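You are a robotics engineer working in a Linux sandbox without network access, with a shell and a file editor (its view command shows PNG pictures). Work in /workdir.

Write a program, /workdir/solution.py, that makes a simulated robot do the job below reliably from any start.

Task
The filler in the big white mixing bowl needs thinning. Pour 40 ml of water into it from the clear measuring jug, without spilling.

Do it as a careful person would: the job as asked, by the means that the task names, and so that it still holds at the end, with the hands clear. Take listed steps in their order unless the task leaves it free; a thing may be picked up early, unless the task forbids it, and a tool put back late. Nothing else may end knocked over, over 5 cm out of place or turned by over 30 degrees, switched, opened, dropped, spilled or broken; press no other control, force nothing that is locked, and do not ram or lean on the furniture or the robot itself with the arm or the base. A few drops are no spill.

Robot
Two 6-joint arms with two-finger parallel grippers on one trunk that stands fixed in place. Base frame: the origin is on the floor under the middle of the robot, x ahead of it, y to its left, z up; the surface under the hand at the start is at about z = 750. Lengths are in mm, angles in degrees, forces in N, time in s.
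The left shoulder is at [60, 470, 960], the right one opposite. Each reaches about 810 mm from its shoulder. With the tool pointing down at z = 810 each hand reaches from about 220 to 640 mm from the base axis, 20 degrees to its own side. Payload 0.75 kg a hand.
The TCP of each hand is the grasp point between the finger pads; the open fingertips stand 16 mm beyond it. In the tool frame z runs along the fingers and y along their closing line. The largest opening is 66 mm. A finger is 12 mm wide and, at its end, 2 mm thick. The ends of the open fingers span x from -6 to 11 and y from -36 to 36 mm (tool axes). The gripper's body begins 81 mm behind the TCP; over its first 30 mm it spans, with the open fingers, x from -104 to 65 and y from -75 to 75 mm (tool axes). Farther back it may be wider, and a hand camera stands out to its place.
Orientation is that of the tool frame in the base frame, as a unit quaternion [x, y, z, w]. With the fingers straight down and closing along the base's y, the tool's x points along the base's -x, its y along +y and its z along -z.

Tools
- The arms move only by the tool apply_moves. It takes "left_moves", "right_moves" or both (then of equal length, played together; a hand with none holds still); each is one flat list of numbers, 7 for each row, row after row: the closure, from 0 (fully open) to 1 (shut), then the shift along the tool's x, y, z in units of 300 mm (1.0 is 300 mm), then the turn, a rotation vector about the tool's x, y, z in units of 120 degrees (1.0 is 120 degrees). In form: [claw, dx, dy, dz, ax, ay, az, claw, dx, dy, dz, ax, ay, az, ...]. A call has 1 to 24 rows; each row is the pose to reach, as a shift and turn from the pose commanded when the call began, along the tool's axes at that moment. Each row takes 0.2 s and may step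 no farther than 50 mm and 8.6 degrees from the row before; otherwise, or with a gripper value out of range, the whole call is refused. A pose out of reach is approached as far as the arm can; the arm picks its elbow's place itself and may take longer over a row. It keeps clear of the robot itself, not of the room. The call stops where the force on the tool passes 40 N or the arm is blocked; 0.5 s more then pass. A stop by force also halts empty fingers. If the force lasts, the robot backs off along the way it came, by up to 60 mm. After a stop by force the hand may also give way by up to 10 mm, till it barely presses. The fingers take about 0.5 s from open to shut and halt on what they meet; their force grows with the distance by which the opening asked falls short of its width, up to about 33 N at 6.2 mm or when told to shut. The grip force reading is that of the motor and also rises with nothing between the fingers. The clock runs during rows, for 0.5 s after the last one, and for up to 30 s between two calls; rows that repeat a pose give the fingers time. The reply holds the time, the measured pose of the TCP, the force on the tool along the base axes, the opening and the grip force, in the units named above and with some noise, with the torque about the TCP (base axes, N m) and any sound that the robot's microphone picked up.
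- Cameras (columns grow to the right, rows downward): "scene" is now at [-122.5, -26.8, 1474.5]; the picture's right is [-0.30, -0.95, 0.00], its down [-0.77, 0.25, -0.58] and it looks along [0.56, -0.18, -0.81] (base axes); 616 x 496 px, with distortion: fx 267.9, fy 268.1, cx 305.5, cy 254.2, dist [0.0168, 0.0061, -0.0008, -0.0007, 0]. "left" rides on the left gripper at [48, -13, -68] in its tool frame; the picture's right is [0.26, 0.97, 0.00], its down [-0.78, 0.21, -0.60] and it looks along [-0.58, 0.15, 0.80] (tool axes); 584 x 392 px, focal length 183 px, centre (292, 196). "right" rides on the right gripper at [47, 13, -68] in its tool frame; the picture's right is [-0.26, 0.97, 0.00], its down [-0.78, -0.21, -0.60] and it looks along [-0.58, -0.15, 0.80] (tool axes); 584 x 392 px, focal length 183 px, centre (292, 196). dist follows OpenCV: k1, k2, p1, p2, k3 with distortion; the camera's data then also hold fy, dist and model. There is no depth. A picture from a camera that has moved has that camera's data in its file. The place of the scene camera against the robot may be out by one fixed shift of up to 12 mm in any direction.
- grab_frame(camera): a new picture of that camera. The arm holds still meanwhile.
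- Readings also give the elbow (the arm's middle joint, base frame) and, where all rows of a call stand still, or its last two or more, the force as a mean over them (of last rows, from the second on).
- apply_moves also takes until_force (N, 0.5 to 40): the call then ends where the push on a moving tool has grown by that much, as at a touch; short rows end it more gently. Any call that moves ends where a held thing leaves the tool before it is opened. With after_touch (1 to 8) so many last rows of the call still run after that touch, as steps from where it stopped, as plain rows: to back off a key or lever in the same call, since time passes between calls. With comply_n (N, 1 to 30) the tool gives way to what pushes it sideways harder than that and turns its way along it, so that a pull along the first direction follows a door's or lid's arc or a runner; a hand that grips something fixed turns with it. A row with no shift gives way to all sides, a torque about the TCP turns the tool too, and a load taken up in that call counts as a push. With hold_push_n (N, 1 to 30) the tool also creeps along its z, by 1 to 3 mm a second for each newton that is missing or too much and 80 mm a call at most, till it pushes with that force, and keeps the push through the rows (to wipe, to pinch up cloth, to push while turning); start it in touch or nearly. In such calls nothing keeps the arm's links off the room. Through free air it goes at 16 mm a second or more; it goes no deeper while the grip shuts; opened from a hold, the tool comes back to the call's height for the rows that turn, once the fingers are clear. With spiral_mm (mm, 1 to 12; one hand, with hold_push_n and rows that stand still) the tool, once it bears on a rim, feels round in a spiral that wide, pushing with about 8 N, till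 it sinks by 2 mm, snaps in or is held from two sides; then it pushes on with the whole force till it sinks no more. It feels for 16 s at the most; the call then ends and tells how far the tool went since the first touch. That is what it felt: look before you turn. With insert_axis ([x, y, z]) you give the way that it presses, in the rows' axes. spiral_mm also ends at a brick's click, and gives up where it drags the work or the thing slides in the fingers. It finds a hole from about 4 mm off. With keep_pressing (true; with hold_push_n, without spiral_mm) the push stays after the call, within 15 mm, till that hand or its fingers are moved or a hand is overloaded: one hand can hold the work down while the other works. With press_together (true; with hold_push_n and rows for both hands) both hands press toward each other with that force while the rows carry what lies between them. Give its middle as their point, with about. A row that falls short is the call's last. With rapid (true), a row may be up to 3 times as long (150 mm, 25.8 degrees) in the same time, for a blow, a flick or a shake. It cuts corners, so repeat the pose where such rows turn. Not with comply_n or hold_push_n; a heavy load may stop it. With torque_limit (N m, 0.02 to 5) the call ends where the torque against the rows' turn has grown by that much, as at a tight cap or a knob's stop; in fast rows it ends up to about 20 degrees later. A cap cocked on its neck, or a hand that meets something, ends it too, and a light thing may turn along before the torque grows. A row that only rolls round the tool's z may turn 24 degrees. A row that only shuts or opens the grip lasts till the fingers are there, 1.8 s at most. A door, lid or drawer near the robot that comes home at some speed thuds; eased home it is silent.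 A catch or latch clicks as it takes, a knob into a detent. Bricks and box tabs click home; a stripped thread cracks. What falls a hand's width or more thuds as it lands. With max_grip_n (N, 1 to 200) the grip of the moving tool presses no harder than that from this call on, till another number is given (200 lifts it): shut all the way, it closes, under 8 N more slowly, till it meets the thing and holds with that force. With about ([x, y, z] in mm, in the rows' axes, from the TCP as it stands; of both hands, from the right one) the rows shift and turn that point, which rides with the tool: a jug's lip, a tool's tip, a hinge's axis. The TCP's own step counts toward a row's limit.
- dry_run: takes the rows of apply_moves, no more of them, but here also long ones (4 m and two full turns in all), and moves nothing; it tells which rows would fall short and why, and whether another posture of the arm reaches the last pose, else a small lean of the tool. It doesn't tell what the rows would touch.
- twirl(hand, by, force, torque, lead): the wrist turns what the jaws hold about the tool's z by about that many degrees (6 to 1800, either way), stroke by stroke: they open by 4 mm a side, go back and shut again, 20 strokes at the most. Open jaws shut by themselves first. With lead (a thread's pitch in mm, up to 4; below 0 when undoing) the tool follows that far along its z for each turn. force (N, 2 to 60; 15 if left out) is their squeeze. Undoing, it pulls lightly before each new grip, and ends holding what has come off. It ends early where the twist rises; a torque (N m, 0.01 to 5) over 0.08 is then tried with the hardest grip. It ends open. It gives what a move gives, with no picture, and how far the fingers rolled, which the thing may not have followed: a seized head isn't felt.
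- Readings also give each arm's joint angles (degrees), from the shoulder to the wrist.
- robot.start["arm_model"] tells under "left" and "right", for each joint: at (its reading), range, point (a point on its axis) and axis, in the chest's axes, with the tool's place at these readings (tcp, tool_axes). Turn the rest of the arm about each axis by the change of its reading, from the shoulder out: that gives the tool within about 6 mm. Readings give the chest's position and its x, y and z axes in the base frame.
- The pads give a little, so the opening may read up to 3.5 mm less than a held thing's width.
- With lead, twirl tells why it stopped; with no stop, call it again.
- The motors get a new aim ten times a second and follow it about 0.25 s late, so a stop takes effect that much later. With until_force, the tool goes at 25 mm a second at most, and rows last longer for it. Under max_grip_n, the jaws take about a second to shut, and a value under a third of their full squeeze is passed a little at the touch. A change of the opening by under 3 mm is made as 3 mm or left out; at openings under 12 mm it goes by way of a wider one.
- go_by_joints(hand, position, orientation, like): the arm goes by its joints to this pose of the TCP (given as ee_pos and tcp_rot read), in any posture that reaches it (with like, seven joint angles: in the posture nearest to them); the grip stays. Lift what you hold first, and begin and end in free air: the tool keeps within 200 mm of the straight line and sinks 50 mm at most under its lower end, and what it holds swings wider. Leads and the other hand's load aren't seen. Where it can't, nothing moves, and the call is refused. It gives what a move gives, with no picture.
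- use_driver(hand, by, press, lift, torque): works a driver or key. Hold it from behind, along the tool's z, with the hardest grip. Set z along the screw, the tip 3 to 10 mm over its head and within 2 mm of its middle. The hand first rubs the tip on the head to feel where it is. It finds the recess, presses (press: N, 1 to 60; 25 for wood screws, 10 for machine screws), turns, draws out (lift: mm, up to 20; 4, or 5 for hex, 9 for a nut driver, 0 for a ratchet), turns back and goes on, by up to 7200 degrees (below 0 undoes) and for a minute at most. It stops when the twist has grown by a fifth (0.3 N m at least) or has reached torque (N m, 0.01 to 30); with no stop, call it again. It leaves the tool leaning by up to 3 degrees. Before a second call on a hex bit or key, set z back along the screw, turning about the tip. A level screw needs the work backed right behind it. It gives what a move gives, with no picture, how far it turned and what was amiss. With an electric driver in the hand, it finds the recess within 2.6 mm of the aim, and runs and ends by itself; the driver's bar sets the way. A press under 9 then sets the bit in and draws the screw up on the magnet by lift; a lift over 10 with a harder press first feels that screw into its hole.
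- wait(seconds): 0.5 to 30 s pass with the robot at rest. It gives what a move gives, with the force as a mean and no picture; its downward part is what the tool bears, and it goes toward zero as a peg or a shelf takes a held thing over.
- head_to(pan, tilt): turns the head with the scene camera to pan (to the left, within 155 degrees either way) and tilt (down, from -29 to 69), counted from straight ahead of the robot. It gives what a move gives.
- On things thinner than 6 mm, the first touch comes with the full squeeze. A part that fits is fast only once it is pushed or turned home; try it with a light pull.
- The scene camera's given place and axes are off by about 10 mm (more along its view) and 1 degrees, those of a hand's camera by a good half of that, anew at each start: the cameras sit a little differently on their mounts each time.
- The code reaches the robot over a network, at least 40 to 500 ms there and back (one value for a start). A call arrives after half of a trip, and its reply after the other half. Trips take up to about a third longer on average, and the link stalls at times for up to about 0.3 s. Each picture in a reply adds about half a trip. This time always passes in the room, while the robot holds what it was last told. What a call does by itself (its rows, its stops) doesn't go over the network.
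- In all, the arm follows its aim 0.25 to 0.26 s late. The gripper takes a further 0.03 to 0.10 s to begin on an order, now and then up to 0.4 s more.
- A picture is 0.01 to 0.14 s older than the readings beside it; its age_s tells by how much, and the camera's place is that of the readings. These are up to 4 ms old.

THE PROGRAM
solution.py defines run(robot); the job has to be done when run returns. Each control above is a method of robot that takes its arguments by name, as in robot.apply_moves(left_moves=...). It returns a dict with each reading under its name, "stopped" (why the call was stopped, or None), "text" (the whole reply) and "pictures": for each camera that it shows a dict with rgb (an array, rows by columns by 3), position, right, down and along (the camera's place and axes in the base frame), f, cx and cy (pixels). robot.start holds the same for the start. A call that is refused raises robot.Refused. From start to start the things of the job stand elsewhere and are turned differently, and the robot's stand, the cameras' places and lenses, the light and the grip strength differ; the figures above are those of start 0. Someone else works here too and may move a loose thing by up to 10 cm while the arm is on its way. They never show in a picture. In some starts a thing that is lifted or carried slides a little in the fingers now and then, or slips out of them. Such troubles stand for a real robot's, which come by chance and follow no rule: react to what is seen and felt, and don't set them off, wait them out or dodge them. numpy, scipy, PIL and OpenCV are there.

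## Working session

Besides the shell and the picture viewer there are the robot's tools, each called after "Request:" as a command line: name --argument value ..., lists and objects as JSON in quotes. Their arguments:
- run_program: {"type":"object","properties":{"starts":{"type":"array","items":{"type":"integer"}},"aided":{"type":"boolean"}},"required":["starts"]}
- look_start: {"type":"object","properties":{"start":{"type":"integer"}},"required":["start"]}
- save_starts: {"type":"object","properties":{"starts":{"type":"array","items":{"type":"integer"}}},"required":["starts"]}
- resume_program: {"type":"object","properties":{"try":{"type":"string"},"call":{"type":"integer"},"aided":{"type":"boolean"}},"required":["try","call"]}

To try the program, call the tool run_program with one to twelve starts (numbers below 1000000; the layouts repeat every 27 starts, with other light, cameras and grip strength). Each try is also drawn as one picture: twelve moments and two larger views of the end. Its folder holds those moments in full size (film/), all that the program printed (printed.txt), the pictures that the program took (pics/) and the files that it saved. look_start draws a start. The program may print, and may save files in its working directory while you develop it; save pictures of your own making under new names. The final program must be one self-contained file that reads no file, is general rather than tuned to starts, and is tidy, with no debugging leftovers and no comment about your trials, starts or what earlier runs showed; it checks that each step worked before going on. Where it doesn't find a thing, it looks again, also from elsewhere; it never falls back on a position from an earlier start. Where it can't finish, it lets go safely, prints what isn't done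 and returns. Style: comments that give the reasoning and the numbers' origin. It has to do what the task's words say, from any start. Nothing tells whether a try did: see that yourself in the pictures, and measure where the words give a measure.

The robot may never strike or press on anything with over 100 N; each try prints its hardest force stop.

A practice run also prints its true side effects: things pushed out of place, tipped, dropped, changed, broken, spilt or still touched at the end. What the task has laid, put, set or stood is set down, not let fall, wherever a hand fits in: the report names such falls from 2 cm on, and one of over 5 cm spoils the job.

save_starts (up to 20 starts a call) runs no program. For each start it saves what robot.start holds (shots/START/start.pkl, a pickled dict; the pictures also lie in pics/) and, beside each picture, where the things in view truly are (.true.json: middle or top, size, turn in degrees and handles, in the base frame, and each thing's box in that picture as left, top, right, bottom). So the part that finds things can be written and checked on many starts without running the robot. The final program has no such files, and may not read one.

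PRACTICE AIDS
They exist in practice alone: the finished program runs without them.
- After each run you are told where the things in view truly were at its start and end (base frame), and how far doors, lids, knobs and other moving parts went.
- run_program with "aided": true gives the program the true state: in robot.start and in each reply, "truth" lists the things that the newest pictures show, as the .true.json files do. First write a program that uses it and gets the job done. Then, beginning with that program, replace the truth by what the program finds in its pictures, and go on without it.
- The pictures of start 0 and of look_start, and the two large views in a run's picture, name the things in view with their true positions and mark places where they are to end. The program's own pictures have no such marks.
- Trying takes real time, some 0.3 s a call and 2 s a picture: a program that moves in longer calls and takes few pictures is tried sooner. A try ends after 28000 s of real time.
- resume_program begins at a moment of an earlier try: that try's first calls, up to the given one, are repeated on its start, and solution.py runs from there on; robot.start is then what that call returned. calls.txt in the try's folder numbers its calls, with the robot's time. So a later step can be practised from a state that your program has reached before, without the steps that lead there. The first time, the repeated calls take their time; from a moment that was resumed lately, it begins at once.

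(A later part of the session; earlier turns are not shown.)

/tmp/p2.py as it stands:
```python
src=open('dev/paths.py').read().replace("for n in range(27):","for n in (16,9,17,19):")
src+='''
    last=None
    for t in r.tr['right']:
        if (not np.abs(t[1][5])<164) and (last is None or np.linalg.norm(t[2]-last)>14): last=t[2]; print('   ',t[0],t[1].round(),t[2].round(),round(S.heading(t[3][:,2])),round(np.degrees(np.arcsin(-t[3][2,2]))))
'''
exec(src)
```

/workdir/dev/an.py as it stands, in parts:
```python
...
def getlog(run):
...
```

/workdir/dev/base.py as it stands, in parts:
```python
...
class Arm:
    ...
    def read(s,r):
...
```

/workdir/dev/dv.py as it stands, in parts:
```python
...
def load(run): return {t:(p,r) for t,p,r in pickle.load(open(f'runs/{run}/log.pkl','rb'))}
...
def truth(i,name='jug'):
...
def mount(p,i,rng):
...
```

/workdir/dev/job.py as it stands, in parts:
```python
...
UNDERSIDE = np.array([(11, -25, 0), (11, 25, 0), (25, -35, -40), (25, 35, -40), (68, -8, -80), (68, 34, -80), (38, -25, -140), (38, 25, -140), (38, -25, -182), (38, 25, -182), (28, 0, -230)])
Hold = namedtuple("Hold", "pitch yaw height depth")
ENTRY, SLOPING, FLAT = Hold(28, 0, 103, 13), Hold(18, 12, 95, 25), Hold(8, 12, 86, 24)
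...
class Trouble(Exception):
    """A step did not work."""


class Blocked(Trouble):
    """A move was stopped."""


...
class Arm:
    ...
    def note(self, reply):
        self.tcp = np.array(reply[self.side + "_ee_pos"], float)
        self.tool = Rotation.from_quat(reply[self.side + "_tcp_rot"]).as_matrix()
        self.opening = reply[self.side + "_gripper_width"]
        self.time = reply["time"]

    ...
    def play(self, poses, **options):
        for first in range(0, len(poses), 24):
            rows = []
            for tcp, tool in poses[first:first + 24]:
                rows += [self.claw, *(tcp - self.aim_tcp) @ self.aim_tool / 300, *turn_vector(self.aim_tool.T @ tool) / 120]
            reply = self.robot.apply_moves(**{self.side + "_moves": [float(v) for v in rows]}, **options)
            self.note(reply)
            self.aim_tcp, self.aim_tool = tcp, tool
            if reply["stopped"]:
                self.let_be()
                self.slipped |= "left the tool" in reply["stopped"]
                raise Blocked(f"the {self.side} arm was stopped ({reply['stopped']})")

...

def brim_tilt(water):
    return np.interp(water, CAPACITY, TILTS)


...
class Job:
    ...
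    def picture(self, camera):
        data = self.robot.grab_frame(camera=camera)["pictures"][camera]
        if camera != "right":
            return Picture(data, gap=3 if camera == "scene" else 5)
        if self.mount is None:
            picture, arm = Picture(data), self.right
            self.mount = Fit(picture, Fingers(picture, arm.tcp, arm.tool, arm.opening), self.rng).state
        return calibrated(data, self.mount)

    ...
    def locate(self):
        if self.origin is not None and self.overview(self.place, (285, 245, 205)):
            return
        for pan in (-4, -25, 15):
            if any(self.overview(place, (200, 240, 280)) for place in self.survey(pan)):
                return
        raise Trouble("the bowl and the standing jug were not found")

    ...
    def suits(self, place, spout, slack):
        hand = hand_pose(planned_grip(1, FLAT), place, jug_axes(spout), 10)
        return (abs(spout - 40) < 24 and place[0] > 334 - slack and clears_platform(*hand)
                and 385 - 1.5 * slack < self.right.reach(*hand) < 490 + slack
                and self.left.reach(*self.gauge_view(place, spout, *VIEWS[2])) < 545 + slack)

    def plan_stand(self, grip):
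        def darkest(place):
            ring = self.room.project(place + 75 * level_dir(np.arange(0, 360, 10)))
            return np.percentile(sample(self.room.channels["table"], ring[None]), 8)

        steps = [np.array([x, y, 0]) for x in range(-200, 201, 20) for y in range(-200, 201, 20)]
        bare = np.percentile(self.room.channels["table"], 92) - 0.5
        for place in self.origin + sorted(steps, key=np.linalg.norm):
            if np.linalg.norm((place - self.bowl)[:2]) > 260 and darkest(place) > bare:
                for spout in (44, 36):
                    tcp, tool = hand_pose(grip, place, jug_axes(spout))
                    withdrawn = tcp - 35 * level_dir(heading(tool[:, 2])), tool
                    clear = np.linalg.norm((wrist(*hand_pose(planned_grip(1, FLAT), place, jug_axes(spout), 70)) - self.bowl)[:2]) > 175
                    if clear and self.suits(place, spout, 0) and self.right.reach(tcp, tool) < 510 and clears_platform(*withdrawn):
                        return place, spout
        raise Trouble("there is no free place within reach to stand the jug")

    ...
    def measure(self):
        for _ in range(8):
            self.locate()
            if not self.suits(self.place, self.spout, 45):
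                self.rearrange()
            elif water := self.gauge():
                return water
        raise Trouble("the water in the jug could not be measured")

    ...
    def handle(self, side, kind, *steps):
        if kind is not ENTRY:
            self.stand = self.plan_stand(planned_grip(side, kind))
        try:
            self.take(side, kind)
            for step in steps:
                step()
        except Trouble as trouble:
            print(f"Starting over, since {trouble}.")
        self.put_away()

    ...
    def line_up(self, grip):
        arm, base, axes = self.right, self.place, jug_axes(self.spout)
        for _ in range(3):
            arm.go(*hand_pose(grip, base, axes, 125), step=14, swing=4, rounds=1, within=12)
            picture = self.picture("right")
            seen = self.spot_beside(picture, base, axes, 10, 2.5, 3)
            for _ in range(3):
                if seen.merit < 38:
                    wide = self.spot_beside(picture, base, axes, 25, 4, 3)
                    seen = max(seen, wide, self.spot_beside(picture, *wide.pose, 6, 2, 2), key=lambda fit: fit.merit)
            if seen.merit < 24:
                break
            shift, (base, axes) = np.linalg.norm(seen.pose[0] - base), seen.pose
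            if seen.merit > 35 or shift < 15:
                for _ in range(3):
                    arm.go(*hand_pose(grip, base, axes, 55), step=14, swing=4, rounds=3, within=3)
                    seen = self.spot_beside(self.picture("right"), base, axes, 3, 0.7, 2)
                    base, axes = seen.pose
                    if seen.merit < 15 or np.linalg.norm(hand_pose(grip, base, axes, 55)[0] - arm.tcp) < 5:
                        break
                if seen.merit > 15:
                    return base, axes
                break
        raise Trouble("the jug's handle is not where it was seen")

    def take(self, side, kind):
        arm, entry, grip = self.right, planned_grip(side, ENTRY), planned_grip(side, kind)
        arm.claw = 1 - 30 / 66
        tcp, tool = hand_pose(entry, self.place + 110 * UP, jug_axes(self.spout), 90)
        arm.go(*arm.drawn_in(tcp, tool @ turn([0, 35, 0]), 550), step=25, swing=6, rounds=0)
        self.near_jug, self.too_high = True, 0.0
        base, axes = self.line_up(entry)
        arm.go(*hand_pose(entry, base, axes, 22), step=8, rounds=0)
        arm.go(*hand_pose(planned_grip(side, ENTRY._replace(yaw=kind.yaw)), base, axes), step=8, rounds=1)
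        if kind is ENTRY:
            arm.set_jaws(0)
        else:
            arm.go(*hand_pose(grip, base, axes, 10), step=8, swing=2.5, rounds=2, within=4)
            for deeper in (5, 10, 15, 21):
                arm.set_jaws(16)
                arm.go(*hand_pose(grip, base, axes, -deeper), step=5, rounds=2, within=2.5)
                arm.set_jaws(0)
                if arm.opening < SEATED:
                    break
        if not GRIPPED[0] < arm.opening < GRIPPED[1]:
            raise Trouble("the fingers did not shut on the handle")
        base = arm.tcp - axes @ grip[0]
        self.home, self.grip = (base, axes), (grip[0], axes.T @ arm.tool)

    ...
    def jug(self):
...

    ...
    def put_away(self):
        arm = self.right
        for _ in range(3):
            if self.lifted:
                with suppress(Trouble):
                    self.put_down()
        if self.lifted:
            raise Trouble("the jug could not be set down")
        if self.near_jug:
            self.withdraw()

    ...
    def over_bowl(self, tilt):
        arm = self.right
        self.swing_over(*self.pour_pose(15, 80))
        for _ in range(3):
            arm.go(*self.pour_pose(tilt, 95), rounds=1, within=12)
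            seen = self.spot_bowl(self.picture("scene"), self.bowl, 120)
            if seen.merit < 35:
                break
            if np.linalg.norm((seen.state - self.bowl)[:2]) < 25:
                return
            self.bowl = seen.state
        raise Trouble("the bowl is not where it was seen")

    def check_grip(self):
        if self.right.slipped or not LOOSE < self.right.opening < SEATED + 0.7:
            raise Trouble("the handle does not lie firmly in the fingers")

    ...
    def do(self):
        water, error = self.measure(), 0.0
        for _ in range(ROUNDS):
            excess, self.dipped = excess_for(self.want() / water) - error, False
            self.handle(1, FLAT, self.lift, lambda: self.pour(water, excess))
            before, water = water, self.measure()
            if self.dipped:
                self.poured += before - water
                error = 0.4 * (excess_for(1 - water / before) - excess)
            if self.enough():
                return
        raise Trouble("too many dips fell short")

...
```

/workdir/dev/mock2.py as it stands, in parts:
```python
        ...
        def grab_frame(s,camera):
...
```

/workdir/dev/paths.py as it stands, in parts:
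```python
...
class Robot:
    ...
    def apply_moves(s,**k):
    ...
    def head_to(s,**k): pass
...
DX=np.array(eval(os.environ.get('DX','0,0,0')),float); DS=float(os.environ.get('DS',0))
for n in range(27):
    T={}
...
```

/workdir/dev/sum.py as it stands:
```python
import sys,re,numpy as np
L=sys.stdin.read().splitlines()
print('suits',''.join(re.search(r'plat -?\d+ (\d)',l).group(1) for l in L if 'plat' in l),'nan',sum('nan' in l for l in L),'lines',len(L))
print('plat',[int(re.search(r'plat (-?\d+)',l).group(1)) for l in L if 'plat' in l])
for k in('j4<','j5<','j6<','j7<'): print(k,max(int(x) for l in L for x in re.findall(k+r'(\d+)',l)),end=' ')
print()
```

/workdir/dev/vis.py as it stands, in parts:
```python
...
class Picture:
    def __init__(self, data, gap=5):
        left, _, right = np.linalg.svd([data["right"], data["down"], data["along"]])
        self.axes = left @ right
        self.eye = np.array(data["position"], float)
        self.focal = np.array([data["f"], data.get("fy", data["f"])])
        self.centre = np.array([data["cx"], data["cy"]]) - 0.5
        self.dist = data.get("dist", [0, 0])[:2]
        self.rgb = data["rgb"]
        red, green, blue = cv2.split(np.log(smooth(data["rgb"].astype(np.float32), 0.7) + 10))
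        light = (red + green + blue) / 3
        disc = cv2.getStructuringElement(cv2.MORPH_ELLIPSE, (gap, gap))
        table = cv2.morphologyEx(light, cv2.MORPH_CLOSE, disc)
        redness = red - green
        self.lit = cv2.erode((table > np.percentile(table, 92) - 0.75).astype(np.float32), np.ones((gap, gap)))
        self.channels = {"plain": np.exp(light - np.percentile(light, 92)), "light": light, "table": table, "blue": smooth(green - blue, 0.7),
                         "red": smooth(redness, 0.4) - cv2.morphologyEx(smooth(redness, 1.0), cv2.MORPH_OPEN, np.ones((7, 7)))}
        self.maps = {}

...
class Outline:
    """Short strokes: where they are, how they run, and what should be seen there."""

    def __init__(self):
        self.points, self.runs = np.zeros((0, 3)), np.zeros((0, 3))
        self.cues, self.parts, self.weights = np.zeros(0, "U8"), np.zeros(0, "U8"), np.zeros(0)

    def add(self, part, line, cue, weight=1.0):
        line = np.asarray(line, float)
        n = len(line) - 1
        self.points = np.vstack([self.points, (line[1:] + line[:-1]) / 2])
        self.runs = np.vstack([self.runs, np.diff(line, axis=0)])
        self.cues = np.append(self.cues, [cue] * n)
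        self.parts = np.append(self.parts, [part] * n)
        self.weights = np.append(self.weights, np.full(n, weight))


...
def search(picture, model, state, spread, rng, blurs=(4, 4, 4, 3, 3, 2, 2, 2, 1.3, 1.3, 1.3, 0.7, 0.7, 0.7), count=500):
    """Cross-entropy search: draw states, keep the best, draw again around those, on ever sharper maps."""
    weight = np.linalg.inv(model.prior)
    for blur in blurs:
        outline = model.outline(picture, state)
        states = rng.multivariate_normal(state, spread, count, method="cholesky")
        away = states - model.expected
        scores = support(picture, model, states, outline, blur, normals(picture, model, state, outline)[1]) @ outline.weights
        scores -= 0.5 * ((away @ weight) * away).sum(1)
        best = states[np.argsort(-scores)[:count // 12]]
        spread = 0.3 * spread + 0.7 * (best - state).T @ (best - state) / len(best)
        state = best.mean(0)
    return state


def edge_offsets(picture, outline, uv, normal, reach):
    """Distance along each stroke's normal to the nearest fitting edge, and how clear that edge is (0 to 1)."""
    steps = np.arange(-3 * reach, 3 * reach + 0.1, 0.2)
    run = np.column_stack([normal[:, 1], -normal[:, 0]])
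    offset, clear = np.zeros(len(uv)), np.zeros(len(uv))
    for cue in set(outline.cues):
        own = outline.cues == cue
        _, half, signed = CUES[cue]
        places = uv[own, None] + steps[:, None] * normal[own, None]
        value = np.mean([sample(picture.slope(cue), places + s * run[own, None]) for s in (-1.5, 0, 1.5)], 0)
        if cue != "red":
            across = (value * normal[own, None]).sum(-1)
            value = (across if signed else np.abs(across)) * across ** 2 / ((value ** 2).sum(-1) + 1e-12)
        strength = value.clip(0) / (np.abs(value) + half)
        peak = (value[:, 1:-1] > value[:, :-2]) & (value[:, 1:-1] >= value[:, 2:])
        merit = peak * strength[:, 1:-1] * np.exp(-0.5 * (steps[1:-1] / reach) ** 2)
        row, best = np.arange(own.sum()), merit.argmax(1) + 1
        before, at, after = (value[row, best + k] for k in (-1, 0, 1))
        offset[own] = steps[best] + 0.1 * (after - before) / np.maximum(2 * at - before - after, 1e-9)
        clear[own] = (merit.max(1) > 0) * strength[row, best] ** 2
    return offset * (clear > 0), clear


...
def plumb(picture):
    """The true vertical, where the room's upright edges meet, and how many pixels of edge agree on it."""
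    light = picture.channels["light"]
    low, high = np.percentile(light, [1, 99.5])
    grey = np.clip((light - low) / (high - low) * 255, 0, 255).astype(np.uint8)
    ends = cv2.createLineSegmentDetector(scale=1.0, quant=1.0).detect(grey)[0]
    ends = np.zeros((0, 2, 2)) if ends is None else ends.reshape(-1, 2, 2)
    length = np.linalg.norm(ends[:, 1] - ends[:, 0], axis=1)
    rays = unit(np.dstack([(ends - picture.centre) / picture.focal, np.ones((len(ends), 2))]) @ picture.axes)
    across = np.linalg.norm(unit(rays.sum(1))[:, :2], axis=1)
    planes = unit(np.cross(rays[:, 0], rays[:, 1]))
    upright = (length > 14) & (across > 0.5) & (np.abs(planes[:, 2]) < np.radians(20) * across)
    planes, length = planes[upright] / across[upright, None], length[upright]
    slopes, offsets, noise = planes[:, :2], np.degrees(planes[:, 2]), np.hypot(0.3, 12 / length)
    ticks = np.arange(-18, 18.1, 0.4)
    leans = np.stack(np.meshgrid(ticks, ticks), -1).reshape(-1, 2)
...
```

```bash
cd /workdir && sed -i 's/385 - 1.5 \* slack/385 - 2 * slack/' dev/job.py && cat dev/vis.py dev/job.py dev/debug.py dev/x12.py > solution.py && sed 's/for n in range(27):/for n in (1,4,17,18,10):/; s/^    print(n,side.*/    c=[np.maximum((t[2]+S.UNDERSIDE@t[3].T)[:,0]-180,(t[2]+S.UNDERSIDE@t[3].T)[:,2]-833) for t in r.tr["right"]]; print(n,[(i,int(x.argmin()),round(x.min()),r.tr["right"][i][2].round().tolist(),round(S.lean(r.tr["right"][i][3])-90)) for i,x in enumerate(c) if x.min()<3][::3])/' dev/paths.py > /tmp/p2.py && python3 /tmp/p2.py; DX=25,-22,0 DS=-16 python3 dev/paths.py 2>&1 | python3 dev/sum.py
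```

```text
L   -71 1 [(57, 4, 2, [276.0, 45.0, 857.0], 28), (60, 5, -2, [283.0, 46.0, 854.0], 28)]
sL  -63 4 [(46, 5, 2, [273.0, -91.0, 857.0], 28), (49, 5, -3, [284.0, -85.0, 850.0], 28)]
ssL -91 17 [(81, 5, 2, [290.0, 92.0, 847.0], 28), (84, 5, -7, [281.0, 91.0, 847.0], 28), (87, 5, -9, [274.0, 91.0, 847.0], 28), (90, 5, -9, [274.0, 91.0, 847.0], 28), (93, 5, -6, [261.0, 84.0, 850.0], 28), (96, 5, -6, [261.0, 84.0, 850.0], 28), (99, 4, 2, [244.0, 77.0, 857.0], 28), (153, 4, -2, [262.0, 85.0, 854.0], 28), (156, 5, -9, [274.0, 91.0, 847.0], 28), (159, 5, -9, [274.0, 91.0, 847.0], 28), (162, 5, 2, [289.0, 91.0, 847.0], 28), (172, 5, -2, [286.0, 84.0, 850.0], 28), (175, 5, -2, [286.0, 84.0, 850.0], 28), (229, 5, 2, [282.0, 83.0, 857.0], 28), (232, 5, 0, [288.0, 85.0, 854.0], 28)]
L   84 18 [(55, 4, 2, [281.0, -172.0, 857.0], 28)]
L   -80 10 [(57, 5, 2, [288.0, 17.0, 857.0], 28)]
suits 111111111111111011111111101 nan 0 lines 27
plat [11, -2, 4, 5, -3, 2, 4, 5, 23, 5, 2, 75, 6, 5, 2, 57, 4, -9, 1, 17, 5, 47, 34, 7, 25, 43, 5]
j4< 152 j5< 142 j6< 114 j7< 172 
```

```bash
cd /workdir && cat > dev/a10.py <<'E'
exec(open('dev/an.py').read())
import collections
M=collections.defaultdict(list)
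for d in sorted(glob.glob('runs/039_start*')+glob.glob('runs/047_start*')):
    if d.endswith('047_start405'): continue
    L=getlog(d[5:]); seenpic={}
    for f in L['fits']:
        i=L['pics'][f['pic']][2]
        key=f['where']+(' held' if i['right_gripper_width']<12 else '')
        if f['where']=='overview': key+=str(seenpic.setdefault(f['pic'],[0])[0]); seenpic[f['pic']][0]+=1
        if f['where']=='spot_beside': key+=' far' if f['model']['prior'][3,3]>2 else ' near'
        M[key].append(f['merit'])
        if f['kind']=='Bowl':
            b=truth(i,'bowl')
            if b: M['bowl err'].append(np.linalg.norm(f['state'][:2]-b['centre'][:2]))
for k,v in M.items(): print(k.ljust(20),len(v),np.percentile(v,[0,2,10,50,100]).round())
L=getlog('047_start422')
for n,(name,w,r) in list(enumerate(L['calls']))[8:24]:
    if name!='grab_frame': print(n+1,np.array(r['right_ee_pos']),np.array(r['right_wrist_force']).round(),r['right_gripper_width'],end=' | ')
E
python3 dev/a10.py
```

```text
spot_bowl            15 [74. 74. 75. 87. 90.]
bowl err             51 [ 5.  5.  6. 14. 21.]
picture              15 [29. 29. 29. 33. 38.]
overview0            92 [39. 40. 44. 49. 53.]
overview1            77 [56. 58. 60. 68. 83.]
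spot_beside far      75 [35. 35. 37. 44. 68.]
spot_beside near     76 [30. 31. 34. 43. 66.]
gauge                300 [43. 49. 54. 59. 70.]
spot_bowl held       36 [71. 71. 76. 87. 97.]
10 [274.7  74.  869.7] [ -3. -26.   4.] 29.9 | 12 [276.9  77.8 871.8] [ -3. -27.   4.] 29.9 | 14 [306.8  75.6 856.3] [ -4. -28.   4.] 29.9 | 15 [322.7  75.  845.6] [ -6. -25.   6.] 29.9 | 16 [323.6  74.6 845.3] [ -5. -20.   6.] 9.6 | 17 [292.6  73.3 845.2] [ 5. 14. -0.] 9.6 | 18 [290.6  72.5 843.3] [4. 8. 1.] 15.6 | 19 [290.9  66.9 843.3] [10. 24. -4.] 15.6 | 20 [292.   66.2 843.4] [ 1. -0.  0.] 29.6 | 21 [243.7  46.2 850.3] [ 2. 17. -9.] 29.6 | 22 [235.6  42.5 956.3] [  2.  -2. -10.] 29.6 | 23 [ 329.3 -115.5  997.8] [-6. -3. -8.] 65.8 | 
```

```bash
cd /workdir && cat > dev/final.py <<'E'
"""Pour 40 ml of water from the measuring jug into the mixing bowl.

The robot has no scales and the jug's marks are 125 ml apart, so the amount comes from geometry:

1. The right hand stands the jug so that its scale faces the left hand.
2. The left hand's camera reads the water level from six sides; the level gives the volume.
3. The volume gives the tilt at which the water reaches the lip. The right hand tips the jug over
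   the bowl a few degrees beyond that tilt, for a fixed time, and stands it on the table again.
4. The level is read again. Water cannot be taken back, so each dip aims a little low, and a
   small dip follows if too much is missing.

Lengths are in mm, angles in degrees, volumes in ml. "Axes" are matrices whose columns are x, y, z.
The jug's frame has its origin in the middle of its base, x toward the spout and z up.
"""
from collections import namedtuple
from contextlib import suppress

import cv2
import numpy as np
from scipy.spatial.transform import Rotation

cv2.setNumThreads(1)

AMOUNT = 40.0           # from the task
NEAR = 3.0              # a smaller shortfall is within the scatter of one more dip
ATTEMPTS = 8            # how often a step is tried before giving up

# The robot and the table, from the robot's description and its arm model.
TABLE = 750.0
WRIST = 199.8           # from the wrist's centre to the TCP
SHOULDER = {"left": np.array([60.0, 470.0, 960.0]), "right": np.array([60.0, -470.0, 960.0])}
CAMERA = {"left": np.array([47.5, -12.7, -67.3]), "right": np.array([47.5, 12.6, -68.2])}
UP = np.array([0.0, 0.0, 1.0])
DOWN = np.diag([-1.0, 1.0, -1.0])   # tool axes with the fingers straight down
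# Parked hands are high, to the sides, and out of the scene camera's view of the work.
PARK = {"left": np.array([330.0, 380.0, 1090.0]), "right": np.array([330.0, -420.0, 1090.0])}

# More of the robot, measured in its own pictures.
DECK_EDGE, DECK_TOP = 180.0, 833.0  # x and z of the deck that carries the arms
# The low side of a level hand (fingers, camera, wrist), and the outline of an open fingertip; tool frame.
UNDERSIDE = np.array([(11, -25, 0), (11, 25, 0), (25, -35, -40), (25, 35, -40), (68, -8, -80), (68, 34, -80),
                      (38, -25, -140), (38, 25, -140), (38, -25, -182), (38, 25, -182), (28, 0, -230)])
FINGERTIP = np.array([(13.3, 44.6, -8), (9, 33, 15.6), (-1.5, 33, 15.6), (-8.5, 34.6, -8)])

# The jug's shape, measured in pictures from all round; jug frame.
HEIGHT, FOOT_RADIUS, TOP_RADIUS, WALL = 145.0, 49.35, 59.2, 2.15
FLOOR_RING, BASE_RING = (47.3, 4.0), (48.6, 0.4)        # radius and height of the bottom's two visible edges
SPOUT_LENGTH, SPOUT_HALF_ANGLE = 10.5, 24.5
LIP = np.array([69.5, 0.0, HEIGHT])
MARKS = (20.5, 36.4, 51.9, 66.7, 80.8, 94.5, 107.7, 120.6)   # heights of the red marks, 125 ml apart
MARKS_FROM, SHORT_MARKS_TO, LONG_MARKS_TO, SCALE = 66.3, 75.8, 83.9, 76   # angles from the spout; SCALE: their middle
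HANDLE = np.array([(-60, 0, 130.4), (-72, 0, 130.8), (-81.5, 0, 130), (-91.5, 0, 123.5), (-95, 0, 113),
                   (-94.3, 0, 100), (-91.4, 0, 32)])    # its middle line, from the wall down to its free end
HANDLE_SECTION, HANDLE_TAIL = (5.6, 11.5, 2.55), 6.7    # half thickness, half width, squareness; rounded end
BAR = np.array([-93.5, 0.0, 86.0])                      # the straight part, where the fingers take it
# The cone that the water fills: its radius at z = 0 and z = 145, and its floor. Fitted to the marks' volumes.
INSIDE_FOOT, INSIDE_TOP, INSIDE_FLOOR = 47.84, 57.87, 3.67

# The bowl's rim, measured in pictures.
RIM_HEIGHT, RIM_OUTSIDE, RIM_INSIDE = 831.0, 122.5, 107.0

# The hand takes the handle from the side, one finger inside its loop. Tipping the jug is then a turn about
# the fingers' length, which their flat faces carry, and not one about the pinch, which only friction would.
# pitch: fingers below level; yaw: hand turned away from the jug, so that its body clears the rim;
# height: on the bar; depth: of the bar behind the TCP.
Hold = namedtuple("Hold", "pitch yaw height depth")
ENTRY = Hold(28, 0, 103, 13)    # steep enough to clear the deck: for coming in and for nudging the jug
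SLOPING = Hold(18, 12, 95, 25)  # for carrying from wherever the jug stands
FLAT = Hold(8, 12, 86, 24)      # for pouring
# The gap between shut fingers widens toward the palm, so the opening tells how deep the 11 mm bar lies.
# Above SEATED it can still shoot deeper with a jerk; below LOOSE the fingertips meet and it wobbles.
GRIPPED, SEATED, LOOSE = (0.3, 14), 4.25, 1.35
SAG = 2.8   # the pads yield to the jug's weight by this angle (the jug's tilt against the hand's, measured)

# Where the left camera reads the level from: angle beside the scale, elevation, distance. Low enough to see
# the water's edge sharply, high enough for the hand to clear the table and the jug.
VIEWS = ((-4, 38, 270), (-18, 36, 214), (-18, 31, 207), (-4, 29, 205), (10, 31, 207), (6, 37, 215))


class Trouble(Exception):
    """A step did not work."""


class Blocked(Trouble):
    """A move was stopped."""


# ---------------------------------------------------------------------------------------------- geometry

def unit(v):
    v = np.asarray(v, float)
    return v / np.linalg.norm(v, axis=-1, keepdims=True)


def level_dir(degrees):
    a = np.radians(degrees)
    return np.stack([np.cos(a), np.sin(a), 0 * a], -1)


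def heading(v):
    return np.degrees(np.arctan2(v[1], v[0]))


def wrapped(degrees):
    return (degrees + 180) % 360 - 180


def turn(vector):
    """Rotation matrix (or matrices) of a rotation vector."""
    return Rotation.from_rotvec(vector, degrees=True).as_matrix()


def turn_vector(matrix):
    return Rotation.from_matrix(matrix).as_rotvec(degrees=True)


def frame(z, x):
    """Axes with this z, and with x as near to the given one as can be."""
    z = unit(z)
    x = unit(x - z * (x @ z))
    return np.column_stack([x, np.cross(z, x), z])


def jug_axes(spout, tilt=0.0):
    """Axes of a jug whose spout has this heading and is tipped down by tilt."""
    return turn(spout * UP) @ turn([0, tilt, 0])


def wrist(tcp, tool):
    return tcp - WRIST * tool[:, 2]


def planned_grip(side, hold):
    """The TCP and the tool's axes in the jug's frame; side 1 is from the jug's right, -1 from its left."""
    axes = frame(jug_axes(side * (90 - hold.yaw), hold.pitch)[:, 0], -UP)
    return np.array([BAR[0], 0, hold.height]) + hold.depth * axes[:, 2], axes


def hand_pose(grip, base, axes, back=0.0):
    """The hand's pose for a jug at base with these axes, drawn back along the fingers."""
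    tool = axes @ grip[1]
    return base + axes @ grip[0] - back * tool[:, 2], tool


def clears_deck(tcp, tool):
    points = tcp + UNDERSIDE @ tool.T
    return np.all((points[:, 0] > DECK_EDGE + 15) | (points[:, 2] > DECK_TOP + 5))


# ------------------------------------------------------------------------------------------------- water

def inside_radius(z):
    return INSIDE_FOOT + (INSIDE_TOP - INSIDE_FOOT) * z / HEIGHT


def volume(level):
    """What the upright jug holds up to this height: a cone's frustum."""
    low, high = inside_radius(INSIDE_FLOOR), inside_radius(level)
    return np.pi / 3 * (level - INSIDE_FLOOR) * (low ** 2 + low * high + high ** 2) / 1000


def brim_tilt(water):
    """The tilt at which this much water just reaches the lip."""
    tilts = np.arange(85, 5, -0.25)
    z = np.linspace(INSIDE_FLOOR, HEIGHT, 200)
    r = inside_radius(z)
    # A level plane through the lip's inner face cuts a circular segment off each slice of the jug.
    chord = np.clip(((z - HEIGHT) / np.tan(np.radians(tilts))[:, None] + LIP[0] - 2.5) / r, -1, 1)
    areas = r * r * (np.arccos(chord) - chord * np.sqrt(1 - chord * chord))
    return np.interp(water, areas.mean(1) * (HEIGHT - INSIDE_FLOOR) / 1000, tilts)


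def excess_for(share):
    """How far a dip has to go beyond the brim tilt to pour this share of the water.

    Calibrated with the level gauge for the timing of Job.pour. Nothing runs at first, since the
    water needs some head and some time to get over the lip.
    """
    return np.interp(share, [0, 0.015, 0.035, 0.155, 0.235], [2.4, 3.0, 3.5, 6.6, 8.3])


# ---------------------------------------------------------------------------------------------- pictures
# A clear jug has no colour of its own to look for. So each thing is drawn as short strokes, and its state
# is searched for at which the picture bears most of them out. The number of strokes borne out is the
# fit's "merit". Each limit set on a merit lies between what background and what the real thing scores.

# cue: (channel, slope per pixel that counts half, whether the side of the edge matters)
CUES = {"finger": ("plain", 0.03, True), "dark": ("table", 0.012, True), "line": ("light", 0.015, False),
        "bright": ("light", 0.015, True), "blue": ("blue", 0.005, True), "tint": ("blue", 0.005, False),
        "red": ("red", 0.05, True)}


def smooth(image, sigma):
    return cv2.GaussianBlur(image, (0, 0), sigma)


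def sample(image, uv):
    return cv2.remap(image, uv.astype(np.float32), None, cv2.INTER_LINEAR, borderValue=0)


def coarseness(blur):
    """Strongly blurred maps are kept at a fraction of the picture's size."""
    return 4 if blur >= 4 else 2 if blur >= 2 else 1


class Picture:
    """A picture with its camera. Channels are logarithmic, so brightness and colour cast drop out of slopes."""

    def __init__(self, data, gap):
        left, _, right = np.linalg.svd([data["right"], data["down"], data["along"]])
        self.axes = left @ right
        self.eye = np.array(data["position"], float)
        self.focal = np.array([data["f"], data.get("fy", data["f"])])
        self.centre = np.array([data["cx"], data["cy"]]) - 0.5
        self.dist = data.get("dist", [0, 0])[:2]
        red, green, blue = cv2.split(np.log(smooth(data["rgb"].astype(np.float32), 0.7) + 10))
        light = (red + green + blue) / 3
        # Closing wipes out the dark gaps between the table's planks, which are under `gap` pixels wide.
        table = cv2.morphologyEx(light, cv2.MORPH_CLOSE, cv2.getStructuringElement(cv2.MORPH_ELLIPSE, (gap, gap)))
        self.lit = cv2.erode((table > np.percentile(table, 92) - 0.75).astype(np.float32), np.ones((gap, gap)))
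        broad_red = cv2.morphologyEx(smooth(red - green, 1.0), cv2.MORPH_OPEN, np.ones((7, 7)))
        self.channels = {"plain": np.exp(light - np.percentile(light, 92)), "light": light, "table": table,
                         "blue": smooth(green - blue, 0.7), "red": smooth(red - green, 0.4) - broad_red}
        self.maps = {}

    def project(self, points):
        local = (points - self.eye) @ self.axes.T
        xy = local[..., :2] / np.maximum(local[..., 2:], 5)
        if any(self.dist):
            r2 = np.minimum((xy ** 2).sum(-1, keepdims=True), 3)
            xy = xy * (1 + self.dist[0] * r2 + self.dist[1] * r2 ** 2)
        return xy * self.focal + self.centre

    def slope(self, cue):
        """The cue's gradient; for the thin red marks, their height over the surroundings."""
        if cue not in self.maps:
            channel = self.channels[CUES[cue][0]]
            if cue == "red":
                self.maps[cue] = channel - smooth(channel, 3)
            else:
                slope = np.dstack([cv2.Scharr(channel, -1, 1, 0), cv2.Scharr(channel, -1, 0, 1)]) / 32
                self.maps[cue] = slope * self.lit[..., None] if cue == "dark" else slope
        return self.maps[cue]

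    def harmonics(self, cue, blur):
        """Edge directions as a short Fourier series: it can be blurred and still tell directions apart."""
        if (cue, blur) not in self.maps:
            _, half, signed = CUES[cue]
            if blur:
                scale = 1 / coarseness(blur)
                small = [(k, cv2.resize(image, None, fx=scale, fy=scale, interpolation=cv2.INTER_AREA))
                         for k, image in self.harmonics(cue, 0)]
                maps = [(k, smooth(image, blur * scale) * max(1, blur)) for k, image in small]
            elif cue == "red":
                red = self.channels["red"].clip(0) ** 2
                red = red / (cv2.dilate(red, np.ones((3, 3))) + half ** 2)
                maps = [(0, np.dstack([red - smooth(red, 8), 0 * red]))]
            else:
                slope = self.slope(cue)
                size, angle = np.hypot(slope[..., 0], slope[..., 1]), np.arctan2(slope[..., 1], slope[..., 0])
                strength = size ** 2 / (cv2.dilate(size, np.ones((3, 3))) ** 2 + half ** 2)
                maps = [(k, np.dstack([np.cos(k * angle), np.sin(k * angle)]) * (weight * strength)[..., None])
                        for k, weight in zip((1, 3, 5) if signed else (2, 4, 6), (0.45, 0.35, 0.2))]
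            self.maps[cue, blur] = maps
        return self.maps[cue, blur]


class Outline:
    """Short strokes: where they are, how they run, and what should be seen there."""

    def __init__(self):
        self.points, self.runs = np.zeros((0, 3)), np.zeros((0, 3))
        self.cues, self.parts, self.weights = np.zeros(0, "U8"), np.zeros(0, "U8"), np.zeros(0)

    def add(self, part, line, cue, weight=1.0):
        line = np.asarray(line, float)
        count = len(line) - 1
        self.points = np.vstack([self.points, (line[1:] + line[:-1]) / 2])
        self.runs = np.vstack([self.runs, np.diff(line, axis=0)])
        self.cues = np.append(self.cues, [cue] * count)
        self.parts = np.append(self.parts, [part] * count)
        self.weights = np.append(self.weights, np.full(count, weight))


def normals(picture, model, state, outline):
    """Picture places of the strokes, and their unit normals toward the side where the channel is higher."""
    uv = picture.project(model.place(state[None], outline, outline.points))[0]
    ahead = picture.project(model.place(state[None], outline, outline.points + 0.1 * outline.runs))[0]
    run = unit(ahead - uv + 1e-9)
    return uv, np.column_stack([-run[:, 1], run[:, 0]])


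def merits(picture, model, state, states, blur):
    """The merit of each of the states, which all lie near enough to state to share its outline."""
    outline = model.outline(picture, state)
    normal = normals(picture, model, state, outline)[1]
    angle = np.arctan2(normal[:, 1], normal[:, 0])
    uv = (picture.project(model.place(states, outline, outline.points)) + 0.5) / coarseness(blur) - 0.5
    support = np.zeros(uv.shape[:2])
    for cue in set(outline.cues):
        own = outline.cues == cue
        for k, image in picture.harmonics(cue, blur):
            value = sample(image, uv[:, own])
            support[:, own] += value[..., 0] * np.cos(k * angle[own]) + value[..., 1] * np.sin(k * angle[own])
    return support @ outline.weights


def merit_of(picture, model, state):
    return merits(picture, model, state, state[None], 0.7)[0]


def scan(picture, standing, middle, reach, blur=1.3, tile=60):
    """Places within reach of middle, best first, where the model standing(place) fits the picture."""
    def square(half, step):
        ticks = np.arange(-half, half + 1, step)
        return np.stack(np.meshgrid(ticks, ticks), -1).reshape(-1, 2)

    found, grid = [], square(tile / 2, 4)
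    for place in middle[:2] + square(reach, tile):
        model = standing(place)
        states = np.tile(model.expected, (len(grid), 1))
        states[:, :2] += grid
        scores = merits(picture, model, model.expected, states, blur)
        found.append((scores.max(), tuple(states[scores.argmax(), :2])))
    return [np.array(place) for _, place in sorted(found, reverse=True)]


def search(picture, model, rng, blurs, count=500):
    """Cross-entropy search: draw states, keep the best, draw again around those, on ever sharper maps."""
    state, spread, weight = model.expected, model.prior, np.linalg.inv(model.prior)
    for blur in blurs:
        states = rng.multivariate_normal(state, spread, count, method="cholesky")
        away = states - model.expected
        scores = merits(picture, model, state, states, blur) - 0.5 * ((away @ weight) * away).sum(1)
        best = states[np.argsort(-scores)[:count // 12]]
        spread = 0.3 * spread + 0.7 * (best - state).T @ (best - state) / len(best)
        state = best.mean(0)
    return state


def edge_offsets(picture, outline, uv, normal, reach):
    """Distance along each stroke's normal to the nearest fitting edge, and how clear that edge is (0 to 1)."""
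    steps = np.arange(-3 * reach, 3 * reach + 0.1, 0.2)
    run = np.column_stack([normal[:, 1], -normal[:, 0]])
    offset, clear = np.zeros(len(uv)), np.zeros(len(uv))
    for cue in set(outline.cues):
        own = outline.cues == cue
        _, half, signed = CUES[cue]
        places = uv[own, None] + steps[:, None] * normal[own, None]
        value = np.mean([sample(picture.slope(cue), places + s * run[own, None]) for s in (-1.5, 0, 1.5)], 0)
        if cue != "red":
            across = (value * normal[own, None]).sum(-1)
            value = (across if signed else np.abs(across)) * across ** 2 / ((value ** 2).sum(-1) + 1e-12)
        strength = value.clip(0) / (np.abs(value) + half)
        peak = (value[:, 1:-1] > value[:, :-2]) & (value[:, 1:-1] >= value[:, 2:])
        appeal = peak * strength[:, 1:-1] * np.exp(-0.5 * (steps[1:-1] / reach) ** 2)
        row, best = np.arange(own.sum()), appeal.argmax(1) + 1
        before, at, after = (value[row, best + k] for k in (-1, 0, 1))
        offset[own] = steps[best] + 0.1 * (after - before) / np.maximum(2 * at - before - after, 1e-9)
        clear[own] = (appeal.max(1) > 0) * strength[row, best] ** 2
    return offset * (clear > 0), clear


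def refine(picture, model, state):
    """Robust least squares on the strokes' distances to the edges, which are good to about 0.6 pixels."""
    weight = np.linalg.inv(model.prior)
    nudge = 0.01 * np.sqrt(np.diag(model.prior))
    for reach in (2, 1.5, 1.2, 1, 1, 1):
        outline = model.outline(picture, state)
        uv, normal = normals(picture, model, state, outline)
        offset, clear = edge_offsets(picture, outline, uv, normal, reach)
        moved = picture.project(model.place(state + np.diag(nudge), outline, outline.points))
        jacobian = ((moved - uv) * normal).sum(-1).T / nudge
        change = np.zeros(len(state))
        for _ in range(4):
            miss = offset - jacobian @ change
            trust = outline.weights * clear / (1 + (miss / (0.5 * reach)) ** 2) ** 2 / 0.6 ** 2
            change = np.linalg.solve(jacobian.T @ (trust[:, None] * jacobian) + weight,
                                     jacobian.T @ (trust * offset) - weight @ (state - model.expected))
        state = state + change
    return state


class Fit:
    """The best of a few searches for a model in a picture; widest is the blur to begin with, in pixels."""

    def __init__(self, picture, model, rng, widest=8, tries=2):
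        blurs = [blur for blur in (8, 8, 6, 6, 4, 4, 4, 3, 3, 2, 2, 2, 1.3, 1.3, 1.3, 0.7, 0.7) if blur <= widest]
        states = [refine(picture, model, search(picture, model, rng, blurs)) for _ in range(tries)]
        scores = [merit_of(picture, model, state) for state in states]
        self.model, self.state, self.merit = model, states[np.argmax(scores)], max(scores)

    @property
    def pose(self):
        return self.model.pose(self.state)


def plumb(picture):
    """The true vertical, where the room's upright edges meet, and how many pixels of edge agree on it."""
    light = picture.channels["light"]
    low, high = np.percentile(light, [1, 99.5])
    grey = np.clip((light - low) / (high - low) * 255, 0, 255).astype(np.uint8)
    ends = cv2.createLineSegmentDetector(scale=1.0, quant=1.0).detect(grey)[0]
    ends = np.zeros((0, 2, 2)) if ends is None else ends.reshape(-1, 2, 2)
    length = np.linalg.norm(ends[:, 1] - ends[:, 0], axis=1)
    rays = unit(np.dstack([(ends - picture.centre) / picture.focal, np.ones((len(ends), 2))]) @ picture.axes)
    # The plane through the eye and an upright edge contains the vertical. Edges far below or above the
    # eye are left out: there, level ones can pass for upright.
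    across = np.linalg.norm(unit(rays.sum(1))[:, :2], axis=1)
    planes = unit(np.cross(rays[:, 0], rays[:, 1]))
    upright = (length > 14) & (across > 0.5) & (np.abs(planes[:, 2]) < np.radians(20) * across)
    planes, length = planes[upright] / across[upright, None], length[upright]
    slopes, offsets, noise = planes[:, :2], np.degrees(planes[:, 2]), np.hypot(0.3, 12 / length)
    # The edges vote on how the vertical leans against the arm's idea of it; the winner is then refined.
    ticks = np.arange(-18, 18.1, 0.4)
    leans = np.stack(np.meshgrid(ticks, ticks), -1).reshape(-1, 2)
    votes = np.exp(-0.5 * ((leans @ slopes.T + offsets) / noise) ** 2) @ np.minimum(length, 60)
    best = winner = leans[(votes - 0.5 * (leans ** 2).sum(1)).argmax()]
    for _ in range(8):
        trust = 1 / noise ** 2 / (1 + ((slopes @ best + offsets) / noise / 1.5) ** 2) ** 2
        best = np.linalg.solve(slopes.T @ (trust[:, None] * slopes) + np.eye(2) / 9,
                               winner / 9 - slopes.T @ (trust * offsets))
    return unit([*np.radians(best), 1]), votes.max()


# ------------------------------------------------------------------------------------------------ models
# Each has an expected state and its covariance (prior), gives its outline, and places that for many states.

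class Fingers:
    """The hand's own fingertips. State: the camera's true shift (3) and turn (3) on its mount."""

    def __init__(self, picture, arm):
        self.picture, self.tcp, self.tool, self.opening = picture, arm.tcp, arm.tool, arm.opening
        self.expected, self.prior = np.zeros(6), np.diag([4, 4, 9, 0.5, 0.5, 0.5]) ** 2

    def outline(self, picture, state):
        outline = Outline()
        for corners in (FINGERTIP.copy(), FINGERTIP[::-1] * [1, -1, 1]):
            corners[:, 1] -= np.sign(corners[:, 1]) * (66 - self.opening) / 2
            for start, end, pieces in zip(corners, corners[1:], (12, 4, 12)):
                outline.add("finger", np.linspace(start, end, pieces + 1) @ self.tool.T + self.tcp, "finger")
        return outline

    def place(self, states, outline, points):
        eye, axes = self.picture.eye, self.picture.axes
        local = (points - eye) @ axes.T - states[:, None, :3]
        return local @ turn(states[:, 3:]) @ axes + eye


class Bowl:
    """The white rim. State: its middle (3)."""

    def __init__(self, place):
        self.expected, self.prior = np.r_[place, RIM_HEIGHT], np.eye(3) * 4.0 ** 2

    def outline(self, picture, state):
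        ring, outline = level_dir(np.linspace(0, 360, 49)), Outline()
        for cue in ("bright", "blue"):
            outline.add("outside", RIM_OUTSIDE * ring[::-1] - UP, cue)
            outline.add("inside", RIM_INSIDE * ring, cue)
        return outline

    def place(self, states, outline, points):
        return points + states[:, None]


# What shows of the jug in each kind of view: (part, cue, weight).
ABOVE = [("side", "dark", 1), ("water1", "dark", 0.7), ("water2", "dark", 1), ("base", "dark", 1),
         ("rim1", "dark", 0.5), ("rim2", "dark", 0.5)]
FACING = [("handle", "dark", 1), ("handle", "line", 0.5), ("spout", "line", 1), ("marks", "red", 1),
          ("figures", "red", 2)]
BESIDE = [("side", "dark", 1), ("water1", "line", 0.5), ("water2", "line", 0.5), ("water1", "blue", 0.5),
          ("floor", "line", 0.5), ("handle", "dark", 1.5), ("handle", "line", 1), ("marks", "red", 0.5),
          ("figures", "red", 0.5)]
GAUGE = [("side", "dark", 1), ("water1", "blue", 1), ("water1", "line", 0.5), ("water2", "blue", 0.5),
         ("water2", "line", 0.5), ("floor", "line", 0.5), ("floor", "tint", 0.5), ("base", "dark", 0.5),
         ("handle", "dark", 1), ("handle", "line", 0.5), ("marks", "red", 0.7), ("figures", "red", 0.7)]


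def radius(z):
    return FOOT_RADIUS + (TOP_RADIUS - FOOT_RADIUS) * z / HEIGHT


def on_wall(angle, z, inset=0.0):
    angle, z = np.broadcast_arrays(angle, z)
    return level_dir(angle) * (radius(z) - inset)[:, None] + z[:, None] * UP


def on_rim(angle):
    beak = np.clip(1 - np.abs(wrapped(angle)) / SPOUT_HALF_ANGLE, 0, 1)
    return on_wall(angle, HEIGHT, -SPOUT_LENGTH * beak ** 2 * (3 - 2 * beak))


def handle_lines(eye):
    """The two sides and the end of the handle as seen from eye; its section is a rounded rectangle."""
    thick, wide, squareness = HANDLE_SECTION
    pieces = zip(HANDLE, HANDLE[1:], (2, 2, 2, 2, 2, 10))
    path = np.vstack([np.linspace(start, end, count, endpoint=False) for start, end, count in pieces] + [HANDLE[-1]])
    run = unit(np.gradient(path, axis=0))
    out, aside = np.cross(run, [0, 1, 0]), unit(np.cross(run, eye - path))
    u, v, power = thick * (aside * out).sum(1), wide * aside[:, 1], squareness / (squareness - 1)
    size = (np.abs(u) ** power + np.abs(v) ** power) ** (1 / power)
    bulge = (thick * np.sign(u) * np.abs(u / size) ** (power - 1))[:, None] * out
    bulge[:, 1] += wide * np.sign(v) * np.abs(v / size) ** (power - 1)
    tip = path[-1] + HANDLE_TAIL * run[-1]
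    end = [path[-1] + bulge[-1], tip + 0.6 * bulge[-1], tip - 0.6 * bulge[-1], path[-1] - bulge[-1]]
    return [path + bulge, (path - bulge)[::-1], end]


class Jug:
    """State: the place of PIVOT (3), the turn from the expected axes (3), the water's level and slope (3).

    spread is how far each of these may be off. camera_turn is how far the camera's direction may be off,
    which shifts and turns the jug together.
    """
    PIVOT = np.array([0, 0, 60.0])

    def __init__(self, picture, base, axes, level, spread, looks, camera_turn=0.0):
        self.axes, self.looks = axes, looks
        self.expected = np.r_[base + axes @ self.PIVOT, 0, 0, 0, level, 0, 0]
        lever = np.zeros((9, 3))
        lever[:3] = np.cross(np.eye(3), self.expected[:3] - picture.eye).T * np.radians(1)
        lever[3:6] = np.eye(3)
        self.prior = np.diag(spread) ** 2 + camera_turn ** 2 * lever @ lever.T

    def pose(self, state):
        axes = turn(state[3:6]) @ self.axes
        return state[:3] - axes @ self.PIVOT, axes

    def place(self, states, outline, points):
        afloat = np.char.startswith(outline.parts, "water")
        local = np.repeat((points - self.PIVOT)[None], len(states), 0)
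        local[:, afloat, 2] += states[:, 6:7] + np.tan(np.radians(states[:, 7:9])) @ points[afloat, :2].T
        return local @ (turn(states[:, 3:6]) @ self.axes).transpose(0, 2, 1) + states[:, None, :3]

    def outline(self, picture, state):
        """Rings are split where the sight lines touch the wall: part 1 is the near arc, part 2 the far one."""
        base, axes = self.pose(state)
        eye = (picture.eye - base) @ axes
        facing = heading(eye)
        half = np.degrees(np.arccos(np.clip(radius(eye[2]) / np.hypot(*eye[:2]), -0.9, 0.95)))
        near = facing + np.linspace(-half, half, 25)
        whole = np.r_[near, facing + np.linspace(half, 360 - half, 31)[1:]]
        surface = state[6] + radius(state[6]) * level_dir(whole)[:, :2] @ np.tan(np.radians(state[7:9]))
        water, rim, z = on_wall(whole, surface, WALL) * [1, 1, 0], on_rim(whole), np.linspace(4, 140, 21)
        short, long = np.linspace(MARKS_FROM, SHORT_MARKS_TO, 4), np.linspace(MARKS_FROM, LONG_MARKS_TO, 7)
        lines = {"side": [on_wall(facing + half, z), on_wall(facing - half, z[::-1])],
                 "water1": [water[:25]], "water2": [water[24:]], "rim1": [rim[:25][::-1]], "rim2": [rim[24:]],
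                 "floor": [level_dir(near) * FLOOR_RING[0] + FLOOR_RING[1] * UP],
                 "base": [level_dir(near) * BASE_RING[0] + BASE_RING[1] * UP],
                 "spout": [on_rim(np.linspace(-24, 24, 9))], "handle": handle_lines(eye),
                 "marks": [on_wall(long if i % 2 else short, mark) for i, mark in enumerate(MARKS)],
                 "figures": [on_wall(np.linspace(88, 104, 5), mark) for mark in MARKS[1::2]]}
        outline = Outline()
        for part, cue, weight in self.looks:
            for line in lines[part]:
                outline.add(part, line, cue, weight)
        return outline


# -------------------------------------------------------------------------------------------------- arms

class Arm:
    """Moves one hand by poses in the base frame, and makes up for how far the soft joints trail them."""

    def __init__(self, robot, side):
        self.robot, self.side, self.shoulder = robot, side, SHOULDER[side]
        self.claw, self.slipped = 0.0, False
        self.read(robot.start)
        self.aim_here()

    def read(self, reply):
        self.tcp = np.array(reply[self.side + "_ee_pos"], float)
        self.tool = Rotation.from_quat(reply[self.side + "_tcp_rot"]).as_matrix()
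        self.opening = reply[self.side + "_gripper_width"]

    def aim_here(self):
        """At the start and after a stop, the robot takes the measured pose as the commanded one."""
        self.aim_tcp, self.aim_tool = self.tcp, self.tool
        self.droop, self.twist = np.zeros(3), np.eye(3)

    def play(self, poses, **options):
        """Commands the poses, one a row (0.2 s), in the units and the 24 rows a call of apply_moves."""
        for first in range(0, len(poses), 24):
            rows = []
            for tcp, tool in poses[first:first + 24]:
                rows += [self.claw, *(tcp - self.aim_tcp) @ self.aim_tool / 300,
                         *turn_vector(self.aim_tool.T @ tool) / 120]
            reply = self.robot.apply_moves(**{self.side + "_moves": [float(v) for v in rows]}, **options)
            self.read(reply)
            self.aim_tcp, self.aim_tool = tcp, tool
            if reply["stopped"]:
                self.aim_here()
                self.slipped |= "left the tool" in reply["stopped"]
                raise Blocked(f"the {self.side} arm was stopped ({reply['stopped']})")

    def glide(self, centre, tool, step, swing, hold=1, **options):
        """Takes the wrist's centre along a straight line, by at most step mm and swing degrees a row."""
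        start, change = wrist(self.aim_tcp, self.aim_tool), turn_vector(tool @ self.aim_tool.T)
        length, angle = np.linalg.norm(centre - start), np.linalg.norm(change)
        count = int(max(length / step, angle / swing, (length + WRIST * np.radians(angle)) / 49)) + 1
        poses = []
        for part in np.linspace(0, 1, count + 1)[1:]:
            axes = turn(part * change) @ self.aim_tool
            poses.append((start + part * (centre - start) + WRIST * axes[:, 2], axes))
        self.play(poses + poses[-1:] * hold, **options)

    def go(self, tcp, tool, step=15, swing=3, rounds=0, within=4):
        """Goes to a pose, then corrects for what is missing up to `rounds` times."""
        centre = wrist(tcp, tool)
        try:
            self.glide(centre + self.droop, self.twist @ tool, step, swing)
        except Blocked:
            # The joints' friction alone can pass for a collision; a real one stops the slow move too.
            self.glide(centre, tool, step / 3, swing / 3)
        for _ in range(rounds):
            askew = turn_vector(tool @ self.tool.T)
            if np.linalg.norm(tcp - self.tcp) < within and np.linalg.norm(askew) < within / 4:
                break
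            self.droop = self.droop + 0.8 * (centre - wrist(self.tcp, self.tool))
            self.twist = turn(0.8 * askew) @ self.twist
            self.go(tcp, tool, 5, 1)

    def set_jaws(self, opening):
        self.claw = 1 - opening / 66
        self.play([(self.aim_tcp, self.aim_tool)] * 3)

    def reach(self, tcp, tool):
        return np.linalg.norm(wrist(tcp, tool) - self.shoulder)

    def drawn_in(self, tcp, tool, reach=535):
        """The pose, shifted level toward the shoulder until the wrist is within reach.

        Beyond about 535 mm the arm is so stretched that its friction reads almost like a collision.
        """
        out = wrist(tcp, tool) - self.shoulder
        excess = np.hypot(*out[:2]) - np.sqrt(reach ** 2 - out[2] ** 2)
        return tcp - max(excess, 0) * level_dir(heading(out)), tool

    def viewpoint(self, target, bearing, elevation, distance, skew=0):
        """The pose from which the camera sees the target below the fingers; skew turns the hand aside."""
        away = turn(bearing * UP) @ turn([0, -elevation, 0])[:, 0]
        tool = turn(-skew * UP) @ frame(-away, -UP) @ turn([0, 17, 0])
        return target + distance * away - tool @ CAMERA[self.side], tool

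    def look_from(self, tcp, tool):
        self.go(*self.drawn_in(tcp, tool, 555), step=30, swing=6)

    def park(self):
        self.go(PARK[self.side], DOWN, step=30, swing=6)


# --------------------------------------------------------------------------------------------------- job

class Job:
    def __init__(self, robot):
        self.robot, self.rng = robot, np.random.default_rng(0)
        self.left, self.right = Arm(robot, "left"), Arm(robot, "right")
        self.mount = None                       # the right camera's shift and turn on its mount
        self.room = self.bowl = None            # the scene with the hands parked; the middle of the bowl's rim
        self.origin = None                      # where the jug was first found
        self.place = self.spout = None          # where it stands, and its spout's heading
        self.level = 32.0                       # of the water; until it is seen, a jug a quarter full
        self.stand = None                       # place and spout heading at which to set it down
        self.grip = self.picked = None          # the hand in the jug's frame; the jug's pose when it was gripped
        self.near_jug = self.lifted = self.dipped = False
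        self.too_high = 0.0                     # how much higher the hand set the jug down than it took it
        self.poured = 0.0

    # ---- finding things

    def picture(self, camera):
        data = self.robot.grab_frame(camera=camera)["pictures"][camera]
        picture = Picture(data, gap=3 if camera == "scene" else 5)
        if camera == "right":
            # This camera guides the fingers into the handle, so its mount is first measured against them.
            if self.mount is None:
                self.mount = Fit(picture, Fingers(picture, self.right), self.rng).state
            picture.eye = picture.eye + self.mount[:3] @ picture.axes
            picture.axes = turn(self.mount[3:]).T @ picture.axes
        return picture

    def spot_bowl(self, picture, middle, reach):
        """The middle of the bowl's rim, or None."""
        model = Bowl(scan(picture, Bowl, middle, reach)[0])
        sight = model.expected - picture.eye
        model.prior += 0.04 ** 2 * np.outer(sight, sight)   # the distance is known to about 4 %
        seen = Fit(picture, model, self.rng, widest=2)
        return seen.state if seen.merit > 40 else None

    def standing_jugs(self, picture, middle, reach, blur):
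        def standing(place):
            return Jug(picture, np.r_[place, TABLE], np.eye(3), self.level, np.ones(9), ABOVE)

        return scan(picture, standing, middle, reach, blur)

    def survey(self, pan):
        """Finds the bowl in the scene, and gives the two likeliest places of the jug within reach."""
        self.left.park()
        self.right.park()
        self.robot.head_to(pan=pan, tilt=50)
        picture = self.picture("scene")
        bowl = self.spot_bowl(picture, np.array([600.0, -80.0]), 300)
        if bowl is None:
            return []
        self.room, self.bowl, places = picture, bowl, []
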